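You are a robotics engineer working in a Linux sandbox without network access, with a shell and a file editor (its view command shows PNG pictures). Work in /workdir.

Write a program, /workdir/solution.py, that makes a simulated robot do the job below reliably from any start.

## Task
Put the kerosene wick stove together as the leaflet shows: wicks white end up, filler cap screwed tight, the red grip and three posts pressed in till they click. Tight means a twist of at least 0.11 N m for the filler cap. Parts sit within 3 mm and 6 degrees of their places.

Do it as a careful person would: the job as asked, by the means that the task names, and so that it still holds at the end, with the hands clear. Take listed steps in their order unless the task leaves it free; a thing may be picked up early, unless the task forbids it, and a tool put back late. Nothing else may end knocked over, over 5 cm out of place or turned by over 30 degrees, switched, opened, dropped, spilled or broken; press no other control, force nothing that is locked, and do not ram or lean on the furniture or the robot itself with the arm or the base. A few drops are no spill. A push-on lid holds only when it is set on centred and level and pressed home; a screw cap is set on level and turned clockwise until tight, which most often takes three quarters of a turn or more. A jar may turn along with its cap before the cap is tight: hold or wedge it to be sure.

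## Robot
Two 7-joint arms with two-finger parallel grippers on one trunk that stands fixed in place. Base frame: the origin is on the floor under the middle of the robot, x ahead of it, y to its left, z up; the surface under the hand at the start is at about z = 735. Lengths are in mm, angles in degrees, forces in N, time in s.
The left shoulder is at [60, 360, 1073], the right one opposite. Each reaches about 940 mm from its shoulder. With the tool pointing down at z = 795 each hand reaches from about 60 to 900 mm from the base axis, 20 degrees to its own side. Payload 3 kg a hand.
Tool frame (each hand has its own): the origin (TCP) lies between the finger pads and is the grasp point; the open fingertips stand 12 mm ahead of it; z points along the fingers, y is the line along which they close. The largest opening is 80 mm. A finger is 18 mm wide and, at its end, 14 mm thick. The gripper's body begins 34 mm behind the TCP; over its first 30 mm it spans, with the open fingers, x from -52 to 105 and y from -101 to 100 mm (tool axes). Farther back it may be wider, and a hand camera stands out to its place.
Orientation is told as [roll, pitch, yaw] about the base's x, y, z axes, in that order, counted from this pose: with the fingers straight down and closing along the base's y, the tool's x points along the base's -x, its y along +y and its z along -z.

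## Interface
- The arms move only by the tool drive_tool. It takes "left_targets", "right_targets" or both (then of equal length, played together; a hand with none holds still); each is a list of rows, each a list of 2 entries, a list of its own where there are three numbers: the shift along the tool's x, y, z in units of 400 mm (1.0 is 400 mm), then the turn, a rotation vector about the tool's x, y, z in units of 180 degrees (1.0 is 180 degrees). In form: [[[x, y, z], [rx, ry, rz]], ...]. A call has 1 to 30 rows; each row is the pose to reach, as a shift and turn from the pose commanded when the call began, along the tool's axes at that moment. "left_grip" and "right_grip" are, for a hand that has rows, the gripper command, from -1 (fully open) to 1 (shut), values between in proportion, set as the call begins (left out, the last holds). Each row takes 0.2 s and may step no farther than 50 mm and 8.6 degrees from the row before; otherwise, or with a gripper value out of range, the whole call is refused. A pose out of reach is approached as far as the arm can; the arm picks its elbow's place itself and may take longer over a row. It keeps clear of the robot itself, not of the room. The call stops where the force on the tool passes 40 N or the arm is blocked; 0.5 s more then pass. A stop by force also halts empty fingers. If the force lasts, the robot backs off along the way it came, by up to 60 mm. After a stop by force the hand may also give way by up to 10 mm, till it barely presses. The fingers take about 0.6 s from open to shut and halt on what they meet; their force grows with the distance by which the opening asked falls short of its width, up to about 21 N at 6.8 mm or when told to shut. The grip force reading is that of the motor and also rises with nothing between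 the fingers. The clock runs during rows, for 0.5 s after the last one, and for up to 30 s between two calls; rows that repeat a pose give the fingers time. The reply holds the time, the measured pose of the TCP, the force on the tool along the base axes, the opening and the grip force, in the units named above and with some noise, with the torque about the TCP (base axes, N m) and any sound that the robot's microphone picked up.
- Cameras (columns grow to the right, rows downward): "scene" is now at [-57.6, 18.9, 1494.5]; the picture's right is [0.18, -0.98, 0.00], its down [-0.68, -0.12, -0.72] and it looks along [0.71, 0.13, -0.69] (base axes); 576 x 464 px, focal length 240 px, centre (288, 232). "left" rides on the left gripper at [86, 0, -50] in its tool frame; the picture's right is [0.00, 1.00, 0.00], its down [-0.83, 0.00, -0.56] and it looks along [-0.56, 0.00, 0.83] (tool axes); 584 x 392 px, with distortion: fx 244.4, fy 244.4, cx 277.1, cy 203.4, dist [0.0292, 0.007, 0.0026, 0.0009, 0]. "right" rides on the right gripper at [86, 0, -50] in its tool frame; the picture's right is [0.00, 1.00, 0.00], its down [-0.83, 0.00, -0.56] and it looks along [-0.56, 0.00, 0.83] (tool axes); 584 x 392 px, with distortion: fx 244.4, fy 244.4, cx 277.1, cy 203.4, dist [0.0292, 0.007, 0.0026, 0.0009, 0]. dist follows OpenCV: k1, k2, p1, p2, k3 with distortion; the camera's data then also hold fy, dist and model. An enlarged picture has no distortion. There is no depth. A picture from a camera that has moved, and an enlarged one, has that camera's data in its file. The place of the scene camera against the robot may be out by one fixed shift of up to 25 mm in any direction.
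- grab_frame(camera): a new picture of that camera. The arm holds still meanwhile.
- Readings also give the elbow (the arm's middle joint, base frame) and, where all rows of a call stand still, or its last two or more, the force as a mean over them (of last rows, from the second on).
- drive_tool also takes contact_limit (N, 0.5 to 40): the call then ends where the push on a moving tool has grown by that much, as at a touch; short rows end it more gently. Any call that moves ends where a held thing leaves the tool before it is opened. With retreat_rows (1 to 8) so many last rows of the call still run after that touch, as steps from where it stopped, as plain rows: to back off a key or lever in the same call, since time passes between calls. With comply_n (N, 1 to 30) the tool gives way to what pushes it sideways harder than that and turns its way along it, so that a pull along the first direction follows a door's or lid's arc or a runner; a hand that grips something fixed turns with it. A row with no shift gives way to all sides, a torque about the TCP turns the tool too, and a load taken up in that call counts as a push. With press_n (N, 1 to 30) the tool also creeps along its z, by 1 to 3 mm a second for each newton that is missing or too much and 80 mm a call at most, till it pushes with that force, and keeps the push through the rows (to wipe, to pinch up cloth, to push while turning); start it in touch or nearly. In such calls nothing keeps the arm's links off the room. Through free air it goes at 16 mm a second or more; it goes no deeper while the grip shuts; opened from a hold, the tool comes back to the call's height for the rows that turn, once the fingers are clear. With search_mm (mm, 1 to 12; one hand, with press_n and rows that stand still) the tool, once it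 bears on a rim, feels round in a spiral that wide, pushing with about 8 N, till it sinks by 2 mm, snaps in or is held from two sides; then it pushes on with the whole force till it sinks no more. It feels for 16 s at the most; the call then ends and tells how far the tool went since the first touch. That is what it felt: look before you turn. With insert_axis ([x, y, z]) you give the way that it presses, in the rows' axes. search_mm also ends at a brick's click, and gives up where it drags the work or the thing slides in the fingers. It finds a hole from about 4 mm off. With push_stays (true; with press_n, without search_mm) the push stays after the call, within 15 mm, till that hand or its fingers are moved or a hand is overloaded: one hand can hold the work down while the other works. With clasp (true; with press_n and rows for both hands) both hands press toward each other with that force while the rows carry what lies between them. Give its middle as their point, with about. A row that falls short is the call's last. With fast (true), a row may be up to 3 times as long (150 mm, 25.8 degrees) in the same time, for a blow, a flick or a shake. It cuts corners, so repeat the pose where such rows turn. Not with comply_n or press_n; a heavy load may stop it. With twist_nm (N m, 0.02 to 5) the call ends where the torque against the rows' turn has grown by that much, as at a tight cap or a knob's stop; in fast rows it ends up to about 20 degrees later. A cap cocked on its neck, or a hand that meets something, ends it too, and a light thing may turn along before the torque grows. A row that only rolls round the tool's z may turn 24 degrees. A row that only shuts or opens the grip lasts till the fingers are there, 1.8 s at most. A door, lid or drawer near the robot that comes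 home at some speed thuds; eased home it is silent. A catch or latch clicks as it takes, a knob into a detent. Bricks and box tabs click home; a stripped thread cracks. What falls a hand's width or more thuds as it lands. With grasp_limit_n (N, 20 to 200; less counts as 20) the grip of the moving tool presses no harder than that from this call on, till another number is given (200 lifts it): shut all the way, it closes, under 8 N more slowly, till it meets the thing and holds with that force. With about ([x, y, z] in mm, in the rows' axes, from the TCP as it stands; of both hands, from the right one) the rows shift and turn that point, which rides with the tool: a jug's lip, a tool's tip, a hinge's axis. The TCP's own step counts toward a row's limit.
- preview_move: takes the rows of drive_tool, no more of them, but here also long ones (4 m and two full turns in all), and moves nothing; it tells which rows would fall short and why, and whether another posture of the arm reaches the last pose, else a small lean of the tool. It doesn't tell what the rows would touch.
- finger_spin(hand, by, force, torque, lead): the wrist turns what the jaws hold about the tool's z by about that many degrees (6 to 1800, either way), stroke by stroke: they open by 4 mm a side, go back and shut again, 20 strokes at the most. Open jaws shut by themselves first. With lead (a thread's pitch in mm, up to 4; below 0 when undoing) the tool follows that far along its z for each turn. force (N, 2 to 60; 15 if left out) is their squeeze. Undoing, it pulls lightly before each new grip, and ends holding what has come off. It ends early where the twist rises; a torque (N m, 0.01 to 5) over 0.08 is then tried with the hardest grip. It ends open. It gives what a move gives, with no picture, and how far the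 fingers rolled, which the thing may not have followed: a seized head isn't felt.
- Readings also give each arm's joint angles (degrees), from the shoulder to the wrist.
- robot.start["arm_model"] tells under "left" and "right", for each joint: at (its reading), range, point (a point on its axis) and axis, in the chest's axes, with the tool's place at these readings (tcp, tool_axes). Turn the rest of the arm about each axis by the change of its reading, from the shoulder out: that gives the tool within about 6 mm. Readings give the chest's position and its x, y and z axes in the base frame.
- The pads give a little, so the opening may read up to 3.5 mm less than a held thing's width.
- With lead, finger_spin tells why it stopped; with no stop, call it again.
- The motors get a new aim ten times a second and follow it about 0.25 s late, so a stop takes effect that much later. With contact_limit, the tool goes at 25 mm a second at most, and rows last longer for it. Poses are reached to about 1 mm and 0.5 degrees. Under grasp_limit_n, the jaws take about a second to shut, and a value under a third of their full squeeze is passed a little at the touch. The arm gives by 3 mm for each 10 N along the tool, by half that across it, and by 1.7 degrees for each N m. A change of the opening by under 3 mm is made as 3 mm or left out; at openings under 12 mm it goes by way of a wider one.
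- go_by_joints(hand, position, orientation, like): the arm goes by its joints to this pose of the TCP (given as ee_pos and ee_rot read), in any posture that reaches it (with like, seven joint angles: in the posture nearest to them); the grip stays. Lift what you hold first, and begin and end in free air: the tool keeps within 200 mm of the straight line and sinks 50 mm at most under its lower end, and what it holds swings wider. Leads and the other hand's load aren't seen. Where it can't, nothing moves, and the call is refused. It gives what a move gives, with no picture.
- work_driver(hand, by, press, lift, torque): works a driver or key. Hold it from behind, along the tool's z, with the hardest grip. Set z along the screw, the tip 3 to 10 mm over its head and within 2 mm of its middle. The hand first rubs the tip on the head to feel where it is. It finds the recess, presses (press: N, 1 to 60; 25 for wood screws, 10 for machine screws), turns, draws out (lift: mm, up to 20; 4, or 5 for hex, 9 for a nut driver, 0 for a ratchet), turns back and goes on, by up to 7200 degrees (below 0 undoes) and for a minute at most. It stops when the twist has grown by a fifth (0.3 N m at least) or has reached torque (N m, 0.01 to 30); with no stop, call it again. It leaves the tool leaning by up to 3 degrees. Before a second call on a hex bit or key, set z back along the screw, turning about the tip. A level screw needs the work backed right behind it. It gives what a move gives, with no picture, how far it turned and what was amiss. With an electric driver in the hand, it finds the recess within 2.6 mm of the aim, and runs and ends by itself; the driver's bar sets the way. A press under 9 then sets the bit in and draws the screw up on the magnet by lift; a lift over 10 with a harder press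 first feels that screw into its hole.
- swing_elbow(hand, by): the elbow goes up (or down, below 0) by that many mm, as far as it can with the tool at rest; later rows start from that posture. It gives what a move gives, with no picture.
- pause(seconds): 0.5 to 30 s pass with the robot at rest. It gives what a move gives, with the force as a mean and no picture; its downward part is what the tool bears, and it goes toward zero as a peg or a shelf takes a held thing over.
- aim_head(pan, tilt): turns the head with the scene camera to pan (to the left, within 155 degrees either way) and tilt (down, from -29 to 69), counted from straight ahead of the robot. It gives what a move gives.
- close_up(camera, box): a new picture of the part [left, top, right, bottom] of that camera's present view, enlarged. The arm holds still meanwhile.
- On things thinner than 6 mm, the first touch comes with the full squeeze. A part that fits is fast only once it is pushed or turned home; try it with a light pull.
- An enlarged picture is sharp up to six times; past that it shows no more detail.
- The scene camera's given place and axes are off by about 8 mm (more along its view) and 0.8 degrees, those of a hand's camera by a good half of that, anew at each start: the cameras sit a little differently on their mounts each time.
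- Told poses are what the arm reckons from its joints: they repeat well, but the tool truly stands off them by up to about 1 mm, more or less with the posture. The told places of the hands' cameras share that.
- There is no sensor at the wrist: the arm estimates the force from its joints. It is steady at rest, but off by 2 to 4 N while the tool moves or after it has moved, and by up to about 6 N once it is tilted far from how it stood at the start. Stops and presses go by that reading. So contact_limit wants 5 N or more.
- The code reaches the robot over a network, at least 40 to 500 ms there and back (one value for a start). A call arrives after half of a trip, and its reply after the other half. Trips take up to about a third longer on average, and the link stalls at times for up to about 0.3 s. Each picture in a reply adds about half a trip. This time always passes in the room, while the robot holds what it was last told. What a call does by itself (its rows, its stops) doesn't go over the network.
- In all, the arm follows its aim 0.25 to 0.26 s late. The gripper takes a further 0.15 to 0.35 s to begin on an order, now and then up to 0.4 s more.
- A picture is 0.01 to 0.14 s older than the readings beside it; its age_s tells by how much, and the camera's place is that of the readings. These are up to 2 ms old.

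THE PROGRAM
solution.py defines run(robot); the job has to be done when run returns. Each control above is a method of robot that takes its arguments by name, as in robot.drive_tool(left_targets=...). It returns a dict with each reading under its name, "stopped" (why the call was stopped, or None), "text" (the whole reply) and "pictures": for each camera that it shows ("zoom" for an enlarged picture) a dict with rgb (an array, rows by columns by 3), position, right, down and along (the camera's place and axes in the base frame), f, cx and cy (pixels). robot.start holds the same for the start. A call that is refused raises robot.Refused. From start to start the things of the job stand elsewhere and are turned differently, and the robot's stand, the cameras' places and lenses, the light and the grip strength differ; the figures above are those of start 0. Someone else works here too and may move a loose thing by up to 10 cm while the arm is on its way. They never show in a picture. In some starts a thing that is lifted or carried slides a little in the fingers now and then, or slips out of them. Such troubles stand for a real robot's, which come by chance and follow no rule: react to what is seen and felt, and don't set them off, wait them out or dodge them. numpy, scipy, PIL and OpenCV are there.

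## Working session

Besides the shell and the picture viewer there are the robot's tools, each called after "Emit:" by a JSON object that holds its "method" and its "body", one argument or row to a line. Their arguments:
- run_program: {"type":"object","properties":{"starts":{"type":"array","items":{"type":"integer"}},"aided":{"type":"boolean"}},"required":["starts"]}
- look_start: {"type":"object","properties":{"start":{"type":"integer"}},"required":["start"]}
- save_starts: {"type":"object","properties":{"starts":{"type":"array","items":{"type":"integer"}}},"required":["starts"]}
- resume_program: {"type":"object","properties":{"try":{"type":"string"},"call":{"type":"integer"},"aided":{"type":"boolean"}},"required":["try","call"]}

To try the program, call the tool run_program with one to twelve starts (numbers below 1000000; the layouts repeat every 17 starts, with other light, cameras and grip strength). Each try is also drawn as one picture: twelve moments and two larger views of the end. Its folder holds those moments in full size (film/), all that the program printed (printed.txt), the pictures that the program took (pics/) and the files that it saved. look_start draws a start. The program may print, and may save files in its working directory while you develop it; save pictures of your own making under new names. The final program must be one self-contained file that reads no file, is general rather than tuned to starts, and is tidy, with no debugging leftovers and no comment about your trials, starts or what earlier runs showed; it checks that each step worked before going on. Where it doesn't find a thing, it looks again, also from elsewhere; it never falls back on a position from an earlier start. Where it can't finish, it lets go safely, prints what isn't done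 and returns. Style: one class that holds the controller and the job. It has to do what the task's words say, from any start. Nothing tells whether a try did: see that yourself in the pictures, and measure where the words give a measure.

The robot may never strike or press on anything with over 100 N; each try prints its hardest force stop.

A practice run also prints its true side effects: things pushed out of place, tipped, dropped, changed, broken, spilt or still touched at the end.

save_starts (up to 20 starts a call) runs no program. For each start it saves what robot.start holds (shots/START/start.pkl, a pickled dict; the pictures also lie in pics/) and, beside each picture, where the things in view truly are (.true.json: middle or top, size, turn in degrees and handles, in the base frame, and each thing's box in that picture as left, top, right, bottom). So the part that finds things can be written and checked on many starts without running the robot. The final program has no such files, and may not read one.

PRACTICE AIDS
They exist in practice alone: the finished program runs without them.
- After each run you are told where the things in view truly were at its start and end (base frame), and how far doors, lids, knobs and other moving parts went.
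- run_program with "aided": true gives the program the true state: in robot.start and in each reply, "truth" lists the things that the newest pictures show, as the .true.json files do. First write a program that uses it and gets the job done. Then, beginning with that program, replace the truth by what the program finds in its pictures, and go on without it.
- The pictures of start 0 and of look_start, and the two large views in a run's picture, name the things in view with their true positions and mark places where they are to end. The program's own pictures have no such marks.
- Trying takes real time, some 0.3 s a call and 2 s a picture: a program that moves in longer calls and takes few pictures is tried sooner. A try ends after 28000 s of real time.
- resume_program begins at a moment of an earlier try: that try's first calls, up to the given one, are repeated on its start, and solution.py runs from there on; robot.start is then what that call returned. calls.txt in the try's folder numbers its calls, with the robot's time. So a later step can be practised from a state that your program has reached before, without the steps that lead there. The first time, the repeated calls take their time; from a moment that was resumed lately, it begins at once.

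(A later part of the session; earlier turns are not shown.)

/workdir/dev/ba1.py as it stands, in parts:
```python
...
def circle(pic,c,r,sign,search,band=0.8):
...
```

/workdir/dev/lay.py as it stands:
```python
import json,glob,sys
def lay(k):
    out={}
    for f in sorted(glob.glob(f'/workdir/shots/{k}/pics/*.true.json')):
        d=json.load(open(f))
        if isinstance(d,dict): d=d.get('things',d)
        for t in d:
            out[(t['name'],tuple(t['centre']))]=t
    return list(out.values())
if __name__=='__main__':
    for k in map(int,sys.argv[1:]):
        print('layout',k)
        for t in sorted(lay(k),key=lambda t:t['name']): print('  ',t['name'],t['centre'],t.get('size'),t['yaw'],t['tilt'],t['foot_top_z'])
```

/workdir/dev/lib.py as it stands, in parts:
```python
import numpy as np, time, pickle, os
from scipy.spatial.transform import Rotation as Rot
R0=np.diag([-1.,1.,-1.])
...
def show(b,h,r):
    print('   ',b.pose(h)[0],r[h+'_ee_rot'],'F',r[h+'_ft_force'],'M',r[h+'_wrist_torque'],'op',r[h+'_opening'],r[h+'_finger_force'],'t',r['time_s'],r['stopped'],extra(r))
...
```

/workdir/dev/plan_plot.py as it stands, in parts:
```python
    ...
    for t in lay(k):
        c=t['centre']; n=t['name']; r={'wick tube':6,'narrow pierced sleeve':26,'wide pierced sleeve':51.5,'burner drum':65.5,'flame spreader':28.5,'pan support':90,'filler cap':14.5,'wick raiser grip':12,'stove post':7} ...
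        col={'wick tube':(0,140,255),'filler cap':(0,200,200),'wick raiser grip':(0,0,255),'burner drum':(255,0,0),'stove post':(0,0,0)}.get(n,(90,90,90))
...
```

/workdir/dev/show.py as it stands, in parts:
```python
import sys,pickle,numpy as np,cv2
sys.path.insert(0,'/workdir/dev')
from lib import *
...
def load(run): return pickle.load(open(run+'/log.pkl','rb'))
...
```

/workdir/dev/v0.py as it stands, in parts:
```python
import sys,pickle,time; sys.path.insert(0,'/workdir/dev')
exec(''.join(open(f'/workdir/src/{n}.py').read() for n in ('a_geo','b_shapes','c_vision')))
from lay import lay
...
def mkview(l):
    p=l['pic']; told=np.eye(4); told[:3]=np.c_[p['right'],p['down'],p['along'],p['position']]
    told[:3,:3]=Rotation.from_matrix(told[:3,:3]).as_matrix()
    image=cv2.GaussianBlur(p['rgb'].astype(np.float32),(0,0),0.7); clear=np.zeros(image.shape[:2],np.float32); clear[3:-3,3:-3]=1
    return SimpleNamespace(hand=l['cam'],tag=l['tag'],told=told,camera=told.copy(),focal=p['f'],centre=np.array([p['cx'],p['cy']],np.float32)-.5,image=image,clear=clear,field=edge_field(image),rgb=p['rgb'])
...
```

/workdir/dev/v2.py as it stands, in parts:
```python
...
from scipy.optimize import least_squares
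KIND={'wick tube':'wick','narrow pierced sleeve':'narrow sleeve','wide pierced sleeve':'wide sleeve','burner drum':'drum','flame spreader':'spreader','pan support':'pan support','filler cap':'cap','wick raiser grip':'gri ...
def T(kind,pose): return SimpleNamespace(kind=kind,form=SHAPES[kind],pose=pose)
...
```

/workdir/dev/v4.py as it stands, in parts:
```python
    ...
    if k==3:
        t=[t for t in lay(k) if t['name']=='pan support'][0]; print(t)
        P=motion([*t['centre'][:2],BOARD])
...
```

```bash
cd /workdir; cp -r src tmp/src_old; cat > src/a_geo.py <<'E'
"""Puts the kerosene wick stove together with two arms and their hand cameras.

The cameras are calibrated on the tank and the racks, and the parts are found by matching their
edges in many pictures. Grasps and paths are checked against a height map of all that was found.

Lengths are in mm and angles in degrees. A pose is a 4 x 4 matrix, or a stack of them. A part's
own frame lies in the middle of its underside, with z pointing up when the part is in its place.
"""
from types import SimpleNamespace

import cv2
import numpy as np
from scipy.spatial.transform import Rotation

X, Y, Z = np.eye(3)


# ---------------------------------------------------------------------------------- poses

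def motion(offset=(0, 0, 0), rotation=(0, 0, 0)):
    """The poses with these offsets and rotation vectors."""
    offset, rotation = np.asarray(offset, float), np.asarray(rotation, float)
    matrices = Rotation.from_rotvec(np.radians(rotation).reshape(-1, 3)).as_matrix()
    pose = np.tile(np.eye(4), np.broadcast_shapes(offset.shape, rotation.shape)[:-1] + (1, 1))
    pose[..., :3, :3] = matrices.reshape(rotation.shape + (3,))
    pose[..., :3, 3] = offset
    return pose


def turn(axis, angles):
    return motion(rotation=np.multiply.outer(angles, axis))


def rise(heights):
    return motion(np.multiply.outer(heights, Z))


def inverse(pose):
    return np.linalg.inv(pose)


def spot(pose):
    return pose[..., :3, 3]


def axis_of(pose):
    return pose[..., :3, 2]


def rotation_of(pose):
    return np.degrees(Rotation.from_matrix(pose[..., :3, :3]).as_rotvec())


def carry(pose, points):
    """Points given in the frame of a pose, told in the frame that the pose is given in."""
    return points @ np.swapaxes(pose[..., :3, :3], -1, -2) + pose[..., None, :3, 3]


def length(vectors):
    return np.linalg.norm(vectors, axis=-1)


def unit(vectors):
    return vectors / np.maximum(length(vectors), 1e-9)[..., None]


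def angle(a, b):
    return np.degrees(np.arccos(np.clip(np.sum(unit(a) * unit(b), -1), -1, 1)))


def swing(a, b):
    """The shortest rotation vector that turns the direction a into b."""
    return unit(np.cross(a, b)) * angle(a, b)[..., None]


def bearing(vectors):
    return np.degrees(np.arctan2(vectors[..., 1], vectors[..., 0]))


def polar(radius, angles, z=0.0):
    a = np.radians(angles)
    return np.stack(np.broadcast_arrays(radius * np.cos(a), radius * np.sin(a), z), -1)


def wrap(angles):
    return (angles + 180) % 360 - 180


def ramp(values, zero, one):
    return np.clip((values - zero) / (one - zero), 0, 1)


def grid(*ranges):
    return np.stack(np.meshgrid(*ranges, indexing="ij"), -1).reshape(-1, len(ranges))


def spread(low, high, step):
    return np.linspace(low, high, int(np.ceil((high - low) / step)) + 1)


def box(low, high, step=2.0):
    """Points on the faces of a box."""
    points = grid(*(spread(a, b, step) for a, b in zip(low, high)))
    return points[(np.isclose(points, low) | np.isclose(points, high)).any(1)]


def apart(points, distance, count):
    """Indices of the first so many points that keep a distance from each other."""
    left, chosen = np.arange(len(points)), []
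    while len(left) and len(chosen) < count:
        chosen.append(left[0])
        left = left[length(points[left] - points[left[0]]) > distance]
    return np.array(chosen, int)
E
cat > src/b_shapes.py <<'E'


# --------------------------------------------------------------------------------- shapes

def piece(edges, skin, tubes=()):
    """Points on the edges that show, points on the surface, and the tubes that hide things.

    An edge point is a row of: its centre, its radius, the way out from the centre (zero on a
    tube's side, where that depends on the eye) and its face (1 up, -1 down, 0 a side, 2 a hole).
    A tube is a row of: the middle of its underside, its height, its radius and that of its bore.
    """
    return SimpleNamespace(edges=np.reshape(edges, (-1, 7)).astype(np.float32), skin=skin,
                           tubes=np.reshape(tubes, (-1, 6)))


def tube(radius, low, high, edges="", bore=0.0, at=0 * Z):
    """An upright cylinder. Edges that show: t(op), b(ottom), s(ides), h(ole in the top)."""
    rows = []
    for mark, r, z, face in (("t", radius, high, 1), ("b", radius, low, -1), ("h", bore, high, 2)):
        if mark in edges:
            ways = polar(1, np.linspace(0, 360, int(min(10 + r, 56)), endpoint=False))
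            rows += [[*(at + z * Z), r, *way[:2], face] for way in ways]
    if "s" in edges:
        heights = np.linspace(low, high, int(np.clip((high - low) / 4, 2, 14)) + 2)[1:-1]
        rows += [[*(at + z * Z), r, 0, 0, 0] for r in (radius, -radius) for z in heights]
    rings = [(radius, z) for z in spread(low, high, 2)]
    rings += [(r, z) for r in spread(bore, radius, 1.5) for z in (low, high)]
    skin = np.vstack([at + polar(r, spread(0, 360, 100 / max(r, 1)), z) for r, z in rings])
    return piece(rows, skin, [*(at + low * Z), high - low, radius, bore])


def slab(low, high, top, step=None, yaw=0):
    """A flat top between two corners. With a step, its edges show."""
    pose, rows = turn(Z, yaw), []
    for x, y, _ in box((*low, 0), (*high, 0), step) if step else ():
        way = np.isclose((x, y), high) * 1.0 - np.isclose((x, y), low)
        if np.isclose(length(way), 1):
            rows.append([*pose[:3, :3] @ (x, y, top), 0, *pose[:2, :2] @ way, 1])
    return piece(rows, carry(pose, box((*low, top), (*high, top))))


def shifted(whole, offset):
    return piece(whole.edges + np.r_[offset, 0, 0, 0, 0], whole.skin + offset,
                 whole.tubes + np.r_[offset, 0, 0, 0])


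def shape(pieces, period=None, paint=()):
    """What a thing looks like and the room that it takes.

    It looks the same again after a turn by the period, or after any turn if there is none. Its
    paint gives the colours that show at some heights along its axis.
    """
    form = SimpleNamespace(**{key: np.vstack([getattr(p, key) for p in pieces])
                              for key in ("edges", "skin", "tubes")})
    form.period, form.paint = period, {colour: np.outer(zs, Z) for colour, zs in dict(paint).items()}
    form.height, form.radius = form.skin[:, 2].max(), length(form.skin[:, :2]).max()
    cells = np.round(form.skin / np.clip(form.radius / 4, 3, 8))
    form.hull = form.skin[np.unique(cells, axis=0, return_index=True)[1]]
    return form


TABLE, BOARD = 735.0, 747.0
THIRDS, SIXTHS = np.arange(0, 360, 120), np.arange(0, 360, 60)
NECK, SPINDLE = polar(87, 180), polar(87, -60)
SHAPES = {
    "tank": shape(
        [tube(106, 0, 42), tube(98, 42, 49), tube(20.4, 49, 64, "t"),
         tube(46.7, 49, 58.8, "h", 45.3), tube(59.8, 49, 60, "th", 57.8),
         tube(9.4, 49, 62.2, "th", 7.8, NECK), tube(6.7, 49, 53.8, "t", at=SPINDLE),
         tube(2.5, 53, 66, at=SPINDLE)]
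        + [tube(9, 49, 70, "th", 7.5, at) for at in polar(36, SIXTHS)]
        + [tube(10.8, 49, 68, "th", 9, at) for at in polar(84, THIRDS)], period=360),
    "board": shape(
        [slab((-170, -440), (170, 440), 0, 40), slab((-155, -369), (-126, -130), 16, 10),
         slab((-87, -374), (-53, -245), 25, 10)]
        + [tube(6.8, 15, 16, "t", at=np.array([-140, -150 - 40 * k, 0])) for k in range(6)]),
    "wick": shape([tube(6, 0, 36.5, "bst"), tube(5.3, 36.5, 45.8, "st")],
                  paint={"brass": (6, 14, 22), "white": (42, 45)}),
    "filler cap": shape([tube(14.5, 0, 16.8, "bst")], paint={"brass": (3, 9, 15)}),
    "red grip": shape([tube(12, 0, 18.6, "bst")], paint={"red": (3, 9, 15)}),
    "narrow sleeve": shape([tube(25.8, 0, 84, "bsth", 22.8)]),
    "wide sleeve": shape([tube(51.5, 0, 90, "bsth", 49.1)]),
    "drum": shape([tube(65.5, 0, 108, "bsth", 62)]),
    "spreader": shape([tube(21, 0, 6), tube(28.8, 6, 9.5, "t"), tube(7.6, 9.5, 27, "st")],
                      paint={"grey": (2, 9, 20)}),
    "post": shape([tube(7, 0, 120.8, "st"), tube(4, 120.8, 130, "s"), tube(2, 130, 134)]),
    "pan support": shape(
        [tube(85.6, 0.5, 3.5, "th", 79.4)]
        + [tube(11.5, 0, 8, "th", 4.7, at) for at in polar(84, THIRDS)]
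        + [slab((35, -3), (94, 3), 22.5, 6, yaw) for yaw in THIRDS + 60], period=120),
}
# The leaflet behind the board and the tub beside it, in the board's frame.
SURROUNDINGS = shape([slab((180, -190), (300, 260), 320), slab((-110, 470), (300, 750), 160)])

# Where the parts belong in the tank's frame, and the leaflet's steps.
SEATS = {
    "red grip": [SPINDLE + 54 * Z], "filler cap": [NECK + 56 * Z], "wick": polar(36, SIXTHS, 50),
    "narrow sleeve": [50 * Z], "wide sleeve": [50 * Z], "drum": [50 * Z], "spreader": [126 * Z],
    "post": polar(84, THIRDS, 50), "pan support": [171 * Z],
}
E
cat > src/c_vision.py <<'E'


# --------------------------------------------------------------------------------- vision

def outline(edges, eyes):
    """For each eye (in the thing's frame): edge points, their tangents, and which face the eye."""
    centres, radii, faces = edges[:, :3], edges[:, 3], edges[:, 6]
    x, y, z = np.moveaxis(eyes[:, None, :].astype(np.float32) - centres, -1, 0)
    away = np.hypot(x, y) + 1e-6
    cos = np.minimum(np.abs(radii) / away, 1)
    sin = np.sqrt(1 - cos * cos) * np.sign(radii)
    side = faces == 0
    wx = np.where(side, (cos * x - sin * y) / away, edges[:, 4])
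    wy = np.where(side, (cos * y + sin * x) / away, edges[:, 5])
    points = centres + np.stack([wx, wy, 0 * wx], -1) * np.abs(radii)[:, None]
    tangents = np.stack([-wy * ~side, wx * ~side, side + 0 * wx], -1)
    flank = (wx * x + wy * y > radii) & (faces != 2)
    return points, tangents, np.where(side, cos < 0.5, flank | (z * faces > 0))


def blocked(tubes, points, eye):
    """Which points the tubes hide from the eye; all in the same frame."""
    start, ray = points - tubes[:, None, :3], eye - points + 1e-6
    height, radius, bore = tubes.T[3:, :, None]
    ends = np.clip([(z - start[..., 2]) / ray[:, 2] for z in (0.2, height - 0.2)], 0, 1)
    first, last, start, ray = ends.min(0), ends.max(0), start[..., :2], ray[:, :2]
    nearest = np.clip(-np.sum(start * ray, -1) / np.sum(ray * ray, -1), first, last)
    radii = length(start + np.stack([nearest, first, last])[..., None] * ray)
    return ((last > first) & (radii[0] < radius - 0.2) & (radii.max(0) > bore + 0.2)).any(0)


def pixels(view, points):
    """Where points, given in the camera's frame, show in its picture."""
    return points[..., :2] / np.maximum(points[..., 2:], 1) * view.focal + view.centre


def sample(image, places):
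    """Values of an image at places (any shape x 2); zero outside of it."""
    flat = places.reshape(-1, 2).astype(np.float32)
    rows = np.pad(flat, ((0, -len(flat) % 1024 or 1024), (0, 0))).reshape(-1, 1024, 2)
    values = cv2.remap(image, rows, None, cv2.INTER_LINEAR).reshape(-1, *image.shape[2:])
    return values[:len(flat)].reshape(places.shape[:-1] + image.shape[2:])


def in_sight(view, points, others=()):
    """Where points of the room show in a view, and which of them nothing hides."""
    places = pixels(view, carry(inverse(view.camera), points))
    shown = sample(view.clear, places) > 0
    for other in others:
        frame = inverse(other.pose)
        local, eye = carry(frame, points[shown]), spot(frame @ view.camera)
        bounds = np.array([[0, 0, -1, other.form.height + 2, other.form.radius + 1, -1]])
        hidden = blocked(bounds, local, eye)
        if hidden.any():
            hidden[hidden] = blocked(other.form.tubes, local[hidden], eye)
            shown[shown] = ~hidden
    return places, shown


def visible_edges(thing, view, others):
    """The thing's edge points in sight, where they show, and their directions in the picture."""
    eye = spot(inverse(thing.pose) @ view.camera)
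    points, tangents, facing = (a[0] for a in outline(thing.form.edges, eye[None]))
    points, tangents = points[facing], tangents[facing]
    places, shown = in_sight(view, carry(thing.pose, points), others)
    points, places = points[shown], places[shown]
    ahead = pixels(view, carry(inverse(view.camera) @ thing.pose, points + 0.1 * tangents[shown]))
    return points, places, unit(ahead - places)


def edge_field(image):
    """Per pixel, the doubled direction of the edge there; its length goes from 0 to 1."""
    gx, gy = (cv2.Sobel(image, -1, *d) / 8 for d in ((1, 0), (0, 1)))
    xx, yy, xy = ((a * b).mean(2) for a, b in ((gx, gx), (gy, gy), (gx, gy)))
    return np.dstack([yy - xx, -2 * xy]) / (xx + yy + 3.5 ** 2)[..., None]


def agreement(values, x, y):
    """How well values of the edge field agree with edges in the directions x, y."""
    return (values[..., 0] * (x * x - y * y) + values[..., 1] * 2 * x * y) / (x * x + y * y + 1e-9)


def edge_share(form, poses, views, blur, most=None):
    """For each pose, the share of the form's edges that the views show within blur (mm)."""
    edges = form.edges[::len(form.edges) // most + 1] if most else form.edges
    sums, counts = np.zeros((2, len(poses)))
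    for view in views:
        frame = inverse(view.camera).astype(np.float32)
        middles = carry(frame, spot(poses) + axis_of(poses) * form.height / 2)
        inside = np.flatnonzero(sample(view.clear, pixels(view, middles)))
        if not len(inside):
            continue
        sigma = np.clip(blur * view.focal / np.median(middles[inside, 2]), 0.3, 8)
        field = np.dstack([cv2.GaussianBlur(view.field, (0, 0), sigma), view.clear])
        for some in np.array_split(inside, len(inside) * len(edges) // 50000 + 1):
            local = frame @ poses[some].astype(np.float32)
            eyes = -np.einsum("nij,ni->nj", local[:, :3, :3], spot(local))
            points, tangents, facing = outline(edges, eyes)
            points, tangents = carry(local, points), tangents @ local[:, :3, :3].swapaxes(1, 2)
            ways = tangents[..., :2] * points[..., 2:] - points[..., :2] * tangents[..., 2:]
            values = sample(field, pixels(view, points))
            weights = values[..., 2] * facing
            sums[some] += np.sum(agreement(values, ways[..., 0], ways[..., 1]) * weights, 1)
            counts[some] += np.sum(weights, 1)
    return sums / (counts + 0.5 * len(edges))


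def colour_share(colour, points, views, others=()):
    """For each group of points (groups x points x 3), the share that the views show in a colour."""
    sums, counts = np.zeros((2,) + points.shape[:2])
    for view in views:
        places, shown = in_sight(view, points, others)
        red, green, blue = (sample(view.image, places[shown]) + 4).T
        warm, yellow = np.log(red / green), np.log(green / blue)
        grey = ramp(np.abs(warm) + np.abs(yellow), 0.38, 0.26)
        sums[shown] += {"red": ramp(warm, 0.4, 0.6), "grey": grey,
                        "brass": ramp(yellow, 0.45, 0.62) * ramp(warm, 0.7, 0.55),
                        "white": grey * ramp(green / view.brightness, 0.8, 1.1)}[colour]
        counts += shown
    return sums.sum(1) / np.maximum(counts.sum(1), 1e-9), counts.sum(1)


def paint_share(form, poses, views, others=()):
    """For each pose, how far the views show the form's colours where they belong (0 to 1)."""
    shares = np.ones(len(poses))
    for colour, points in form.paint.items():
        share, count = colour_share(colour, carry(poses, points), views, others)
        shares *= np.where(count > 0, ramp(share, 0.05, 0.5), 1)
    return shares


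def evidence(thing, views, others, slack=0.7):
    """How well the views show a thing at its pose (0 to 1), and how many whole outlines of it."""
    values = [np.zeros(0)]
    for view in views:
        _, places, along = visible_edges(thing, view, others + [thing])
        across = np.multiply.outer(spread(-slack, slack, 0.7), along[:, ::-1] * (1, -1))
        values.append(agreement(sample(view.field, places + across), *along.T).max(0))
    values = np.concatenate(values)
    paint = paint_share(thing.form, thing.pose[None], views, others)[0]
    return values.sum() / max(len(values), 1) * paint, len(values) / len(thing.form.edges)


def match(thing, view, others, reach):
    """Finds the picture's edges within reach (mm) of the thing's own.

    Gives the edge points in the thing's frame, their normals in the picture, where the edges lie
    along those, and how strong they are.
    """
    points, places, along = visible_edges(thing, view, others + [thing])
    normals = along[:, ::-1] * (1, -1)
    depths = carry(inverse(view.camera) @ thing.pose, points)[:, 2]
    span = np.maximum(reach * view.focal / depths, 1.5)
    widest = int(span.max(initial=0) + 2)
    steps = spread(-widest, widest, 0.5)
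    lines = places[:, None] + steps[:, None] * normals[:, None]
    profile = sum(sample(view.image, lines + k * along[:, None]) for k in (-1.5, 0, 1.5)) / 3
    slope = length(profile[:, 2:] - profile[:, :-2]) / 3 ** 0.5
    left, middle, right, steps = slope[:, :-2], slope[:, 1:-1], slope[:, 2:], steps[2:-2]
    strength = middle ** 2 / (middle ** 2 + 5.0 ** 2) * ((middle >= left) & (middle > right))
    strength *= np.abs(steps) <= span[:, None]
    best = np.argmax(strength * np.sqrt(middle) * np.exp(-(steps / span[:, None]) ** 2), 1)
    left, middle, right, strength = (a[np.arange(len(best)), best]
                                     for a in (left, middle, right, strength))
    peak = np.clip(0.25 * (right - left) / (2 * middle - left - right + 1e-6), -0.25, 0.25)
    return SimpleNamespace(points=points, normals=normals, strength=strength,
                           edges=np.sum(places * normals, 1) + steps[best] + peak)


def misfit(found, thing, view):
    """How far (mm) the matched edges lie off, and how that changes with a small motion of the
    thing and of the camera, each in its own frame."""
    local = inverse(view.camera) @ thing.pose
    points = carry(local, found.points)
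    errors = np.sum(pixels(view, points) * found.normals, 1) - found.edges
    pull = np.c_[found.normals, -np.sum(found.normals * points[:, :2], 1) / points[:, 2]]
    own = pull @ local[:3, :3]
    return (errors * points[:, 2] / view.focal,
            np.c_[own, np.radians(np.cross(found.points, own))],
            -np.c_[pull, np.radians(np.cross(points, pull))])


def doubt(thing, shifts, turns, axes=np.eye(4), pivot=0 * Z):
    """The weight of what is known of a pose, given how far it may shift along and turn about
    some axes, with the turns going round a point of the thing."""
    to_axes = axes[:3, :3].T @ thing.pose[:3, :3]
    lever = np.radians(np.cross(np.eye(3), pivot).T)
    rows = np.block([[to_axes, to_axes @ lever], [np.zeros((3, 3)), to_axes]])
    rows /= np.r_[shifts, turns][:, None]
    return rows.T @ rows


def adjust(things, doubts, views, others, reaches, mounts=None, first=None):
    """Moves the things, and the cameras on their mounts if given, till the edges agree.

    Each round matches edges within one of the reaches; first may give the matches to begin with.
    """
    hands, count = list(mounts or ()), len(things)
    known = block_diag(*doubts, *[np.diag(np.repeat([5.0, 0.5], 3) ** -2)] * len(hands))
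    total = np.concatenate([np.zeros(6 * count)]
                           + [np.r_[spot(m), rotation_of(m)] for m in (mounts or {}).values()])
    for reach in reaches:
        matches = first or [(i, view, match(thing, view, others, reach))
                            for i, thing in enumerate(things) for view in views]
        for scale in (50, 5, 1, 0.4) if first else (0.4 * reach,) * 3:
            matrix, vector = known.copy(), known @ total
            for i, view, found in (m for m in matches if len(m[2].points)):
                errors, by_thing, by_camera = misfit(found, things[i], view)
                blocks = [i] + [count + k for k, hand in enumerate(hands) if hand == view.hand]
                columns = np.add.outer(6 * np.array(blocks), np.arange(6)).ravel()
                slopes = np.c_[by_thing, by_camera][:, :len(columns)]
                weighted = slopes.T * found.strength / (1 + (errors / scale) ** 2) / 0.7 ** 2
                matrix[np.ix_(columns, columns)] += weighted @ slopes
                vector[columns] += weighted @ errors
            steps = -np.linalg.solve(matrix, vector).reshape(-1, 6)
            total += steps.ravel()
            for thing, step in zip(things, steps):
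                thing.pose = thing.pose @ motion(step[:3], step[3:])
            for hand, step in zip(hands, steps[count:]):
                mounts[hand] = mounts[hand] @ motion(step[:3], step[3:])
            for view in views if mounts else ():
                view.camera = view.told @ mounts[view.hand]
        first = None


def guesses(form, grounds, tilts, views, count):
    """The likeliest poses of a thing whose middle lies over one of the points on the ground."""
    found, scores = [], []
    for tilt in tilts:
        lying = turn(Y, tilt) @ rise(-form.height / 2)
        middles = grounds - carry(lying, form.hull)[:, 2].min() * Z
        if form.paint:
            shares = sum(colour_share(colour, middles[:, None], views)[0] for colour in form.paint)
            likeliest = np.argsort(-shares)[:1500]
            middles = middles[likeliest[shares[likeliest] > 0.25]]
        for heading in range(0, 360, 15) if tilt % 180 and len(middles) else (0,):
            poses = motion(middles) @ turn(Z, heading) @ lying
            score = edge_share(form, poses, views, 1.2 + form.radius / 40, 24 + int(form.radius))
            best = np.argsort(-score)[:400]
            found.append(poses[best])
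            scores.append(score[best] * paint_share(form, poses[best], views))
    poses = np.concatenate(found)[np.argsort(-np.concatenate(scores))]
    return poses[apart(spot(poses) + axis_of(poses) * form.height / 2, form.radius + 3, count)]


def polish(form, poses, views, random):
    """Improves each of the poses by trying smaller and smaller changes."""
    def best(trials, blur):
        flat = trials.reshape(-1, 4, 4)
        scores = edge_share(form, flat, views, blur, 100) * paint_share(form, flat, views)
        return trials[np.arange(len(trials)), scores.reshape(len(trials), -1).argmax(1)]

    size = (len(poses), 50)
    for scale in (2.5, 2.0, 1.6, 1.2, 0.9, 0.6):
        if form.period:
            poses = best(poses[:, None] @ turn(Z, np.arange(0, form.period, 2)), scale)
        steps = random.normal(0, scale, size + (6,)) * (random.random(size + (6,)) < 0.5)
        steps[:, 0] = steps[..., 5] = 0
        pivots = rise(form.height * random.integers(0, 2, size))
        turns = np.degrees(steps[..., 3:] * 2 / np.hypot(form.height, form.radius))
        changes = pivots @ motion(steps[..., :3], turns) @ inverse(pivots)
        poses = best(poses[:, None] @ changes, 0.6 * scale)
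    return poses
E
sed -i 's/^from scipy.spatial.transform import Rotation/from scipy.linalg import block_diag\nfrom scipy.spatial.transform import Rotation/' src/a_geo.py
cat > dev/w0.py <<'E'
import sys,pickle,time; sys.path.insert(0,'/workdir/dev')
exec(''.join(open(f'/workdir/src/{n}.py').read() for n in ('a_geo','b_shapes','c_vision')))
from lay import lay
from show import sheet,lab
np.set_printoptions(precision=2,suppress=True,linewidth=170)
KIND={'wick tube':'wick','narrow pierced sleeve':'narrow sleeve','wide pierced sleeve':'wide sleeve','burner drum':'drum','flame spreader':'spreader','pan support':'pan support','filler cap':'filler cap','wick raiser grip':'red grip','stove post':'post'}
def T(kind,pose): return SimpleNamespace(kind=kind,form=SHAPES[kind],pose=pose)
def board(k):
    post=max([t['centre'] for t in lay(k%17) if 'post' in t['name']],key=lambda c:c[1]); return np.array([post[0]+70,post[1]+265,BOARD])
def mkview(l):
    p=l['pic']; told=np.eye(4); told[:3]=np.c_[p['right'],p['down'],p['along'],p['position']]
    told[:3,:3]=Rotation.from_matrix(told[:3,:3]).as_matrix()
    image=cv2.GaussianBlur(p['rgb'].astype(np.float32),(0,0),0.7); clear=np.zeros(image.shape[:2],np.uint8); clear[3:-22,3:-3]=1
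    return SimpleNamespace(hand=l['cam'],tag=l['tag'],told=told,camera=told.copy(),focal=p['f'],centre=np.array([p['cx'],p['cy']],np.float32)-.5,image=image,clear=clear,field=edge_field(image),rgb=p['rgb'],brightness=np.median(image[...,1]))
def flat(t,s=20): return doubt(t,(s,s,.01),(.01,.01,10))
def calibrate(thing,views,mounts):
    first=[]
    for v in views:
        t=SimpleNamespace(form=thing.form,pose=thing.pose)
        for span,step,yaws in ((20,2,(0,)),(2,.7,(-1,0,1))):
            g=grid(*[spread(-span,span,step)]*2,yaws); poses=motion(g*(1,1,0))@t.pose@turn(Z,g[:,2])
            t.pose=poses[np.argmax(edge_share(t.form,poses,[v],step/2.5))]
        adjust([t],[doubt(t,(5,5,5),(1,1,2))],[v],[],(2,1.2,.8)); first.append((0,v,match(t,v,[],.8)))
    adjust([thing],[flat(thing)],views,[],(.8,1.2,.9,.8),mounts,first)
def draw(v,things,scale=1):
    im=cv2.resize(np.ascontiguousarray(v.rgb),None,fx=scale,fy=scale,interpolation=cv2.INTER_CUBIC)
    for t in things:
        f=match(t,v,[o for o in things if o is not t],1); uv=(pixels(v,carry(inverse(v.camera)@t.pose,f.points))+.5)*scale-.5
        for p,s in zip(uv,f.strength): cv2.circle(im,tuple(np.round(p*16).astype(int)),16,(255,0,255) if s>.5 else (0,255,255),-1,cv2.LINE_AA,4)
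    return im
def prep(k):
    V=[mkview(l) for l in pickle.load(open(f'runs/015_start{k}/log.pkl','rb'))]
    mounts={'left':np.eye(4),'right':np.eye(4)}; tank=T('tank',motion(board(k)+[62.5,0,0])); brd=T('board',motion(board(k)))
    calibrate(tank,[v for v in V if v.tag=='tank' and v.hand=='left'],mounts)
    brd.form=shape([piece(e,s.skin,s.tubes) for s in [SHAPES['board']] for e in [s.edges[s.edges[:,2]>1]]]); 
    calibrate(brd,[V[i] for i in (10,11,12,16,17,18)],mounts); brd.form=SHAPES['board']
    for v in V: v.camera=v.told@mounts[v.hand]
    return V,tank,brd,mounts
if __name__=='__main__':
    for k in range(12):
        t0=time.time(); V,tank,brd,mounts=prep(k); f=lambda:print(k,spot(tank.pose)[:2]-board(k)[:2],spot(brd.pose)[:2]-board(k)[:2],*[np.r_[spot(m),rotation_of(m)] for m in mounts.values()],round(time.time()-t0,1))
        f(); adjust([tank,brd],[flat(tank),flat(brd)],V,[],(2,1.2,.9),mounts); f()
E
python dev/w0.py
```

```text
0 [62.07 -0.81] [ -6.66 -17.55] [ 0.01 -0.    0.   -0.   -0.    0.  ] [ -4.44  -9.81 -13.76   0.33  -0.43   2.88] 0.9
0 [62.   -0.94] [ -6.42 -17.41] [ 1.63 -0.36  0.   -0.08 -0.12  0.02] [ -4.79  -8.13 -13.33   0.63  -0.39   2.89] 1.1
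1 [63.28 -0.38] [ -0.59 -12.85] [-0.    0.01  0.    0.    0.   -0.  ] [ -5.19  -7.56 -19.62   0.08  -0.25   4.58] 1.1
1 [63.3  -0.57] [ -0.36 -12.54] [ 0.88  1.25 -0.29  0.1  -0.04 -0.  ] [ -4.51  -8.09 -18.51  -0.03  -0.37   4.42] 1.4
2 [62.36  0.13] [-10.88 -12.13] [-0.02 -0.01 -0.03  0.   -0.    0.  ] [ -6.62 -10.    -7.55   0.5   -0.3    0.84] 0.9
2 [62.32  0.12] [-11.06 -11.89] [-1.58  0.76 -0.3   0.13  0.09  0.13] [-7.29 -9.94 -7.14  0.51 -0.15  0.74] 1.1
3 [62.7   0.83] [  9.27 -16.33] [-0.02  0.02  0.01  0.   -0.   -0.  ] [-7.99  0.98 -8.56  0.1  -0.87  2.85] 1.1
3 [62.79  0.88] [  9.21 -16.62] [ 0.56  0.67 -0.38  0.11 -0.07  0.03] [-7.36  0.12 -8.92 -0.03 -0.93  2.74] 1.3
4 [61.67  0.18] [ 13.69 -23.29] [-0.01 -0.    0.    0.    0.    0.  ] [ -3.25  -2.04 -15.67   0.11  -1.02   6.19] 1.0
4 [61.55  0.1 ] [ 13.98 -23.69] [-0.62  1.17  1.37 -0.05  0.08 -0.07] [ -3.09  -3.09 -15.55  -0.07  -1.06   6.19] 1.2
5 [61.86  0.82] [  9.85 -16.8 ] [-0.02  0.04 -0.    0.    0.   -0.  ] [-13.53  -7.46 -12.4   -0.27   0.44   4.28] 0.9
5 [61.86  0.73] [  9.54 -17.02] [-1.35 -0.1  -0.62 -0.11  0.14  0.11] [-12.7   -7.04 -12.55  -0.21   0.26   4.26] 1.1
6 [61.1   1.26] [ 15.78 -23.7 ] [-0.01 -0.    0.01 -0.   -0.   -0.  ] [ -5.99  -8.1  -15.32  -0.03  -0.31   5.72] 0.9
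6 [61.08  1.23] [ 15.77 -23.65] [-1.83 -0.37  0.13 -0.15  0.14 -0.07] [ -6.72  -9.44 -14.99  -0.27  -0.16   5.61] 1.1Traceback (most recent call last):
  File "/workdir/dev/w0.py", line 41, in <module>
    t0=time.time(); V,tank,brd,mounts=prep(k); f=lambda:print(k,spot(tank.pose)[:2]-board(k)[:2],spot(brd.pose)[:2]-board(k)[:2],*[np.r_[spot(m),rotation_of(m)] for m in mounts.values()],round(time.time()-t0,1))
                                      ~~~~^^^
  File "/workdir/dev/w0.py", line 36, in prep
    calibrate(brd,[V[i] for i in (10,11,12,16,17,18)],mounts); brd.form=SHAPES['board']
                   ~^^^
IndexError: list index out of range
```

```bash
cd /workdir; python - <<'E'
s=open('src/c_vision.py').read()
s=s.replace('''    hands, count = list(mounts or ()), len(things)''','''    hands, count = sorted({view.hand for view in views}) if mounts else [], len(things)''')
s=s.replace('''+ [np.r_[spot(m), rotation_of(m)] for m in (mounts or {}).values()])''','''+ [np.r_[spot(mounts[h]), rotation_of(mounts[h])] for h in hands])''')
open('src/c_vision.py','w').write(s)
s=open('dev/w0.py').read()
s=s.replace("[V[i] for i in (10,11,12,16,17,18)]","[v for v in V if v.hand=='right' and v.tag!='tank']")
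s=s.replace("first.append((0,v,match(t,v,[],.8)))","first.append((0,v,match(t,v,[],.8))); DBG and print('   ',spot(t.pose)-spot(thing.pose),evidence(t,[v],[]))")
s=s.replace("def flat(","DBG=0\ndef flat(").replace("for k in range(12):\n        t0","for k in range(12):\n        DBG=k==0; t0")
open('dev/w0.py','w').write(s)
E
python dev/w0.py
```

```text
    [-0.04 -3.15 -1.36] (np.float64(0.9532730318780923), 0.845360824742268)
    [ 0.37 -2.67 -1.22] (np.float64(0.9343290259830495), 0.9776632302405498)
    [-2.17 -2.32 -1.68] (np.float64(0.9330128466181288), 0.7250859106529209)
    [ 1.3  -2.19 -1.8 ] (np.float64(0.915076479525755), 0.7766323024054983)
    [-0.26 -2.8  -1.93] (np.float64(0.9413267183348982), 0.9054982817869416)
    [-21.13 -22.9    0.14] (np.float64(0.185997718821218), 0.8465909090909091)
    [ -3.02 -17.45  -0.51] (np.float64(0.4091019291154483), 1.0)
    [-2.67  2.08  1.06] (np.float64(0.7049201985417716), 1.0)
    [-2.34  6.75  2.21] (np.float64(0.7663527814034217), 0.6363636363636364)
    [-27.43 -19.1    1.77] (np.float64(0.2094685286154511), 0.8011363636363636)
    [-23.16 -22.24  -0.22] (np.float64(0.03952897970889874), 0.875)
    [-22.92 -20.7    0.11] (np.float64(0.051377096377760875), 0.9659090909090909)
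0 [62.07 -0.81] [-15.14 -13.26] [ 0.93  0.36 -1.92  0.05  0.23  0.08] [ -9.85  -8.53 -15.71   0.64   0.31   0.78] 1.3
0 [62.11 -0.85] [-15.04 -13.07] [ 1.01  0.3  -1.77  0.02  0.19 -0.03] [-10.02  -8.95 -15.06   0.55   0.28   0.77] 1.6
1 [63.28 -0.38] [-18.17  -4.48] [ 3.32  2.44 -0.47  0.05  0.09 -0.12] [ -9.19  -5.86 -16.35   0.88   0.1    0.08] 1.3
1 [63.21 -0.35] [-18.24  -3.78] [ 3.2   2.48 -0.59  0.07  0.14 -0.02] [ -8.38  -6.37 -16.1    0.79  -0.01   0.05] 1.6
2 [62.36  0.13] [-13.54 -10.43] [-5.94 -0.87  4.44 -0.42  0.24  0.23] [-8.2  -7.89 -4.34  0.89 -0.26  0.09] 1.3
2 [62.39  0.13] [-13.82 -10.29] [-5.99 -0.92  4.53 -0.43  0.26  0.33] [-8.25 -8.45 -1.97  0.74 -0.29 -0.06] 1.6
3 [62.7   0.83] [ 0.3  -9.83] [ 5.14  5.18  0.2   0.01  0.12 -0.23] [-14.48   2.33  -4.87   0.38   0.29   0.42] 1.3
3 [62.7   0.81] [ 0.44 -9.44] [ 5.11  5.24  0.06  0.02  0.13 -0.17] [-14.37   1.76  -3.3    0.25   0.26   0.3 ] 1.5
4 [61.67  0.18] [  5.63 -21.58] [-0.64  2.62  3.87 -0.02  0.06 -0.22] [ -1.89   2.06 -17.32   0.54  -1.21   5.09] 0.9
4 [61.64  0.2 ] [  5.7  -21.64] [-0.67  2.71  3.69  0.01  0.08 -0.15] [ -1.01   1.58 -17.09   0.44  -1.35   4.97] 1.2
5 [61.86  0.82] [ -2.25 -10.47] [-2.86 -1.38 -3.11 -0.61 -0.27  0.2 ] [-11.56  -7.43 -17.62  -0.07   0.37   1.02] 0.9
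5 [62.16  0.86] [ -2.44 -10.39] [-2.48 -2.12 -6.32 -0.78 -0.34  0.16] [-11.04  -7.97 -17.8   -0.19   0.29   1.12] 1.1
6 [61.1   1.26] [ -2.73 -14.7 ] [-3.5  -0.71 -4.38 -0.35 -0.27 -0.44] [ -7.36  -7.53 -21.78   0.25   0.1    1.58] 1.2
6 [61.09  1.3 ] [ -2.73 -14.7 ] [-3.49 -0.77 -4.31 -0.36 -0.27 -0.47] [ -6.74  -7.49 -21.3    0.23   0.01   1.49] 1.5
7 [62.64  0.34] [-18.2  -13.09] [ 2.78 -5.19  0.6  -0.14  0.61  0.18] [ -8.27  -9.67 -19.19   0.61   0.29  -0.08] 1.2
7 [62.65  0.34] [-18.73 -12.79] [ 2.86 -5.26  0.75 -0.16  0.59  0.22] [ -8.08 -10.81 -18.87   0.39   0.24  -0.17] 1.4
8 [60.86  1.07] [ -7.07 -11.7 ] [ 3.91  0.24 -6.85  0.08 -0.32  0.28] [  5.2   -4.22 -28.85   0.41  -1.57   4.59] 0.9
8 [60.94  1.04] [ -7.47 -11.52] [ 3.96  0.06 -6.44  0.02 -0.34  0.21] [  4.34  -6.62 -28.67  -0.02  -1.45   4.4 ] 1.1
9 [61.66 -0.52] [ -1.56 -13.36] [-0.02 -1.66  8.62 -0.17 -0.63 -0.63] [-12.17  -5.62 -12.66  -0.14   0.52   0.78] 1.1
9 [61.68 -0.52] [ -1.61 -12.83] [-0.21 -1.63  8.65 -0.16 -0.58 -0.48] [-11.91  -5.7  -12.13  -0.2    0.46   0.63] 1.3
10 [62.12 -0.62] [-13.35  -9.97] [-2.45  3.44  2.54 -0.25  0.23 -0.2 ] [-11.93 -14.36 -11.7   -0.04  -0.06   0.44] 1.0
10 [61.95 -0.72] [-13.45 -10.2 ] [-2.63  3.63  2.08 -0.17  0.24 -0.34] [-10.53 -15.74 -11.52  -0.31  -0.34   0.39] 1.2
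11 [62.38 -0.21] [-13.2  -10.76] [-5.43  0.9   1.   -0.08 -0.37  0.12] [ -7.19  -7.35 -27.06   0.67   0.14   1.57] 1.0
11 [62.39 -0.21] [-12.91 -11.33] [-5.42  0.87  1.02 -0.08 -0.37  0.14] [ -6.62  -6.5  -26.74   0.82  -0.02   1.42] 1.2
```

```bash
cd /workdir; python - <<'E'
s=open('src/b_shapes.py').read()
a=s.index('    "board": shape('); b=s.index('    "wick": shape(')
s=s[:a]+'''    "racks": shape(
        [slab((-34.5, -119), (-5.5, 120), 16, 8), slab((33, -124), (67, 5), 25, 8)]
        + [tube(6.8, 15, 16, "t", at=np.array([-20, y, 0])) for y in range(-100, 101, 40)], 360),
'''+s[b:]
a=s.index('# The leaflet behind'); b=s.index('# Where the parts belong')
s=s[:a]+'''# In the board's frame: the racks, and the board with the leaflet behind and the tub beside it.
RACKS, BOARD_HALF = np.array([-120.0, -250, 0]), np.array([170.0, 440])
BENCH = shape([slab(-BOARD_HALF, BOARD_HALF, 0), slab((180, -190), (300, 260), 320),
               slab((-110, 470), (300, 750), 160)])

'''+s[b:]
open('src/b_shapes.py','w').write(s)
s=open('dev/w0.py').read()
s=s.replace("T('board',motion(board(k)))","T('racks',motion(board(k)+RACKS))").replace("; brd.form=SHAPES['board']","")
s='\n'.join(l for l in s.split('\n') if 'brd.form=shape' not in l).replace("spot(brd.pose)[:2]-board(k)[:2]","(spot(brd.pose)-board(k)-RACKS)[:2],rotation_of(brd.pose)[2:]").replace("DBG=k==0; ","")
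open('dev/w0.py','w').write(s)
E
python dev/w0.py
```

```text
0 [62.07 -0.81] [0.14 0.68] [-0.15] [ 0.93  0.36 -1.92  0.05  0.23  0.08] [-0.42 -0.3   3.31 -0.3  -0.08  0.45] 1.2
0 [62.12 -0.75] [0.14 0.66] [-0.11] [ 1.08  0.32 -1.78  0.02  0.19 -0.04] [-1.41 -1.25  3.56 -0.47  0.07  0.47] 1.4
1 [63.28 -0.38] [ 1.45 -0.43] [-0.06] [ 3.32  2.44 -0.47  0.05  0.09 -0.12] [-2.11  9.56 -0.46  0.76 -0.3   0.  ] 1.0
1 [63.17 -0.34] [ 1.15 -0.45] [-0.1] [ 3.23  2.47 -0.61  0.07  0.13 -0.02] [-2.42  9.32 -2.28  0.68 -0.28  0.02] 1.2
2 [62.36  0.13] [0.87 0.18] [-0.13] [-5.94 -0.87  4.44 -0.42  0.24  0.23] [ 1.5   1.64  7.05  0.15 -0.3  -0.12] 1.3
2 [62.42  0.07] [0.84 0.34] [-0.08] [-6.   -0.91  4.52 -0.43  0.25  0.35] [ 2.79 -0.28  7.16 -0.24 -0.42 -0.19] 1.6
3 [62.7   0.83] [-0.02  0.79] [-0.01] [ 5.14  5.18  0.2   0.01  0.12 -0.23] [-1.48 -2.1   2.78 -0.23 -0.68  0.02] 1.2
3 [62.7   0.85] [0.05 1.  ] [-0.04] [ 5.11  5.25  0.05  0.03  0.13 -0.18] [-2.69 -2.34  3.02 -0.26 -0.52  0.04] 1.5
4 [61.67  0.18] [-0.65  3.1 ] [-0.] [-0.64  2.62  3.87 -0.02  0.06 -0.22] [-1.57 -2.37  4.33  0.17  0.17 -0.37] 1.2
4 [61.6   0.28] [-0.66  3.05] [0.02] [-0.61  2.69  3.68  0.01  0.07 -0.17] [-0.88 -1.05  3.09  0.41 -0.07 -0.36] 1.5
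5 [61.86  0.82] [-0.22  0.43] [-0.1] [-2.86 -1.38 -3.11 -0.61 -0.27  0.2 ] [-2.8  -2.14 -6.34  0.46 -0.01  0.08] 1.1
5 [62.1   0.78] [-0.21  0.33] [-0.1] [-2.35 -1.92 -7.18 -0.7  -0.36  0.3 ] [-3.69  0.34 -7.6   0.89  0.18  0.11] 1.3
6 [61.1   1.26] [0.67 0.  ] [-0.04] [-3.5  -0.71 -4.38 -0.35 -0.27 -0.44] [-0.98 -4.75 -0.11  0.25  0.03 -0.15] 1.3
6 [61.08  1.35] [0.56 0.05] [0.] [-3.39 -0.76 -4.32 -0.36 -0.3  -0.63] [-0.58 -5.65 -0.17  0.11 -0.   -0.18] 1.6
7 [62.64  0.34] [-0.68  0.49] [-0.07] [ 2.78 -5.19  0.6  -0.14  0.61  0.18] [ 2.51  0.42  0.14  0.03  0.04 -0.23] 1.3
7 [62.64  0.34] [-0.58  0.32] [-0.13] [ 2.88 -5.26  0.73 -0.15  0.58  0.23] [ 2.77 -0.81  0.08 -0.23 -0.05 -0.2 ] 1.5
8 [60.86  1.07] [ 0.97 -1.4 ] [-0.15] [ 3.91  0.24 -6.85  0.08 -0.32  0.28] [-4.96  3.3  -2.39  0.51 -0.13 -0.11] 1.2
8 [60.98  0.98] [ 0.23 -1.23] [-0.1] [ 4.01  0.11 -6.42  0.02 -0.36  0.21] [-5.9  -0.96 -4.84 -0.31  0.08 -0.14] 1.5
9 [61.66 -0.52] [-0.48 -0.4 ] [-0.1] [-0.02 -1.66  8.62 -0.17 -0.63 -0.63] [ 0.26 -4.78 -1.92  0.05 -0.05 -0.47] 1.4
9 [61.65 -0.47] [-0.52 -0.11] [-0.06] [-0.1  -1.68  8.63 -0.17 -0.6  -0.5 ] [-1.79 -7.64 -2.77 -0.56  0.26 -0.42] 1.7
10 [62.12 -0.62] [0.93 0.98] [-0.08] [-2.45  3.44  2.54 -0.25  0.23 -0.2 ] [ 0.1  -1.49 -3.89 -0.08 -0.32  0.44] 1.3
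10 [62.03 -0.57] [0.76 0.99] [0.06] [-2.61  3.66  2.15 -0.18  0.26 -0.38] [ 0.21 -3.06 -3.7  -0.35 -0.33  0.4 ] 1.6
11 [62.38 -0.21] [ 0.92 -0.82] [-0.1] [-5.43  0.9   1.   -0.08 -0.37  0.12] [-1.97  4.73 -1.92  0.82 -0.25 -0.37] 1.1
11 [62.38 -0.21] [ 0.46 -0.43] [-0.12] [-5.44  0.92  0.96 -0.07 -0.37  0.14] [-2.13  2.06 -4.15  0.27 -0.23 -0.34] 1.3
```

```bash
cd /workdir; cat > dev/w1.py <<'E'
exec(open('/workdir/dev/w0.py').read().split("if __name__")[0])
def hmap(points):
    H=np.full((800,1600),TABLE,np.float32); i=np.clip(np.round(points[:,:2]-(400,-750)).astype(int),0,(799,1599)); np.maximum.at(H,(i[:,0],i[:,1]),points[:,2].astype(np.float32)); return cv2.dilate(H,np.ones((3,3)))
def grounds(H,lo,hi,step):
    g=grid(spread(lo[0],hi[0],step),spread(lo[1],hi[1],step)); i=np.round(g-(400,-750)).astype(int); k=np.ones((21,21))
    a=cv2.erode(H,k)[i[:,0],i[:,1]]; b=cv2.dilate(H,k)[i[:,0],i[:,1]]
    p=np.r_[np.c_[g,a],np.c_[g,b][b>a+3]]; return p[p[:,2]<BOARD+55]
def mid(t): return spot(t.pose)+axis_of(t.pose)*t.form.height/2
rng=np.random.default_rng(0)
for k in map(int,sys.argv[1:]):
    V,tank,brd,mounts=prep(k); adjust([tank,brd],[flat(tank),flat(brd)],V,[],(2,1.2,.9),mounts)
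    B=spot(brd.pose)-RACKS; H=hmap(np.r_[BENCH.skin+B,carry(brd.pose,brd.form.skin),carry(tank.pose,tank.form.skin)])
    things=[tank]; V=[v for v in V if v.tag!='tank']
    for kind in ('drum','wide sleeve','narrow sleeve','pan support','post','spreader','filler cap','red grip','wick'):
        form=SHAPES[kind]; n=len(SEATS[kind]); G=grounds(H,B+(-235,-520,0),B+(175,520,0),3+form.radius/20)
        truth=[t for t in lay(k) if KIND[t['name']]==kind]; out=[]; got=0; t0=time.time()
        for tilts in ((0,),(20,45,70,90,180) if form.paint else ()):
            if got>=n or not tilts: break
            P=polish(form,guesses(form,G,tilts,V,n+4),V,rng); C=[T(kind,p) for p in P]
            for c in C:
                adjust([c],[doubt(c,(3,3,3),(8,8,8))],V,things,(1.5,1)); c.ev,c.seen=evidence(c,V,things)
            for c in sorted(C,key=lambda c:-c.ev*c.seen/(c.seen+.5)):
                if any(length(mid(c)-mid(o))<.8*(c.form.radius+min(o.form.radius,c.form.radius)) for o in things if o.kind==kind): continue
                tr=min(truth,key=lambda t:length(mid(c)-t['centre'])); d=length(mid(c)-tr['centre'])
                if d<8: out.append(f"T{c.ev:.2f}/{c.seen:.1f}(d{d:.1f} t{angle(axis_of(c.pose),Z):.0f}/{tr['tilt']})"); things.append(c); got+=1
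                elif c.ev>.3: out.append(f"F{c.ev:.2f}/{c.seen:.1f}@{np.round(mid(c)-B)}")
        print(k,kind,f'{got}/{n} {time.time()-t0:.1f}s',*out)
E
python dev/w1.py 0 6
```

```text
0 drum 1/1 0.7s T0.83/1.9(d0.8 t1/0)
0 wide sleeve 0/1 0.8s F0.44/1.1@[-5.  4. 96.] F0.34/0.8@[  44. -232.   46.]
0 narrow sleeve 0/1 1.0s F0.39/1.3@[-15. -12.  93.] F0.32/2.7@[-199.   82.   33.] F0.30/2.2@[-199.  210.   32.]
0 pan support 0/1 1.4s F0.41/2.5@[-95. 360.  10.]
0 post 0/3 0.9s F0.60/3.8@[ -70. -265.   90.] F0.45/2.9@[-168.   91.   54.] F0.44/3.1@[-168.   86.   54.] F0.57/0.4@[ 33. -49. 113.] F0.62/0.3@[ 29. -31. 121.] F0.34/1.0@[  46. -285.   72.]
0 spreader 1/1 0.4s T0.75/4.2(d1.2 t1/0) F0.53/2.7@[-22.  -0.  56.] F0.45/0.4@[50.  3. 61.] F0.45/0.4@[ 64. -17.  63.]
0 filler cap 1/1 0.5s T0.74/3.1(d1.0 t0/0) F0.45/4.6@[-140. -362.    6.] F0.58/0.7@[ 39. -38.  62.]
0 red grip 1/1 0.4s T0.84/4.7(d1.0 t1/0)
0 wick 5/6 7.6s T0.76/5.8(d1.6 t1/0) T0.80/3.4(d1.0 t2/0) T0.74/6.2(d0.8 t1/0) T0.71/6.7(d1.0 t1/0) T0.62/4.9(d2.5 t0/0) F0.61/0.3@[ 63. -31.  70.] F0.44/0.3@[ 61. -32.  72.] F0.50/0.2@[32. 26. 69.] F0.62/0.2@[ 77. -31.  72.] F0.91/0.2@[ 80. -34.  71.] F0.60/0.4@[ 69. -36.  72.] F0.49/0.6@[ 42. -33.  69.] F0.45/0.6@[ 56. -39.  64.] F0.48/0.4@[38. 24. 63.] F0.60/0.3@[ 58. -35.  51.] F0.49/0.2@[ 65. -26.  70.]
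6 drum 1/1 0.7s T0.75/1.3(d0.4 t1/0) F0.48/0.3@[ 75. -27. 104.]
6 wide sleeve 0/1 0.8s F0.30/2.1@[-135.  329.   50.] F0.38/0.7@[ 89. -39.  93.]
6 narrow sleeve 0/1 0.7s F0.51/0.7@[ 78. -25.  88.]
6 pan support 1/1 1.1s T0.76/2.4(d1.1 t0/0)
6 post 0/3 0.9s F0.70/3.8@[ -70. -265.   86.] F0.54/2.8@[-230.   89.   54.] F0.66/1.0@[ 93. -31. 112.] F0.54/1.4@[-227. -462.   55.] F0.57/0.9@[-228. -518.   54.] F0.45/2.1@[-185.  342.   58.] F0.53/0.9@[ 32. -40. 114.]
6 spreader 1/1 0.4s T0.74/4.3(d2.6 t1/0) F0.34/2.6@[-72. 391.  12.] F0.41/0.8@[76. -8. 64.] F0.32/0.6@[  92. -467.    1.]
6 filler cap 1/1 0.4s T0.73/3.2(d2.5 t9/0) F0.63/0.4@[ 84. -23.  56.] F0.48/0.4@[93. 10. 56.] F0.41/0.3@[ 37. -21.  47.]
6 red grip 1/1 0.6s T0.61/3.5(d5.3 t10/87)
6 wick 7/6 7.4s T0.75/7.0(d0.6 t1/0) T0.67/5.0(d0.9 t2/0) T0.66/5.1(d0.9 t4/0) T0.64/5.8(d1.1 t1/0) T0.25/3.4(d7.3 t6/72) T0.71/5.8(d2.0 t43/46) T0.52/3.2(d4.8 t61/72)
```

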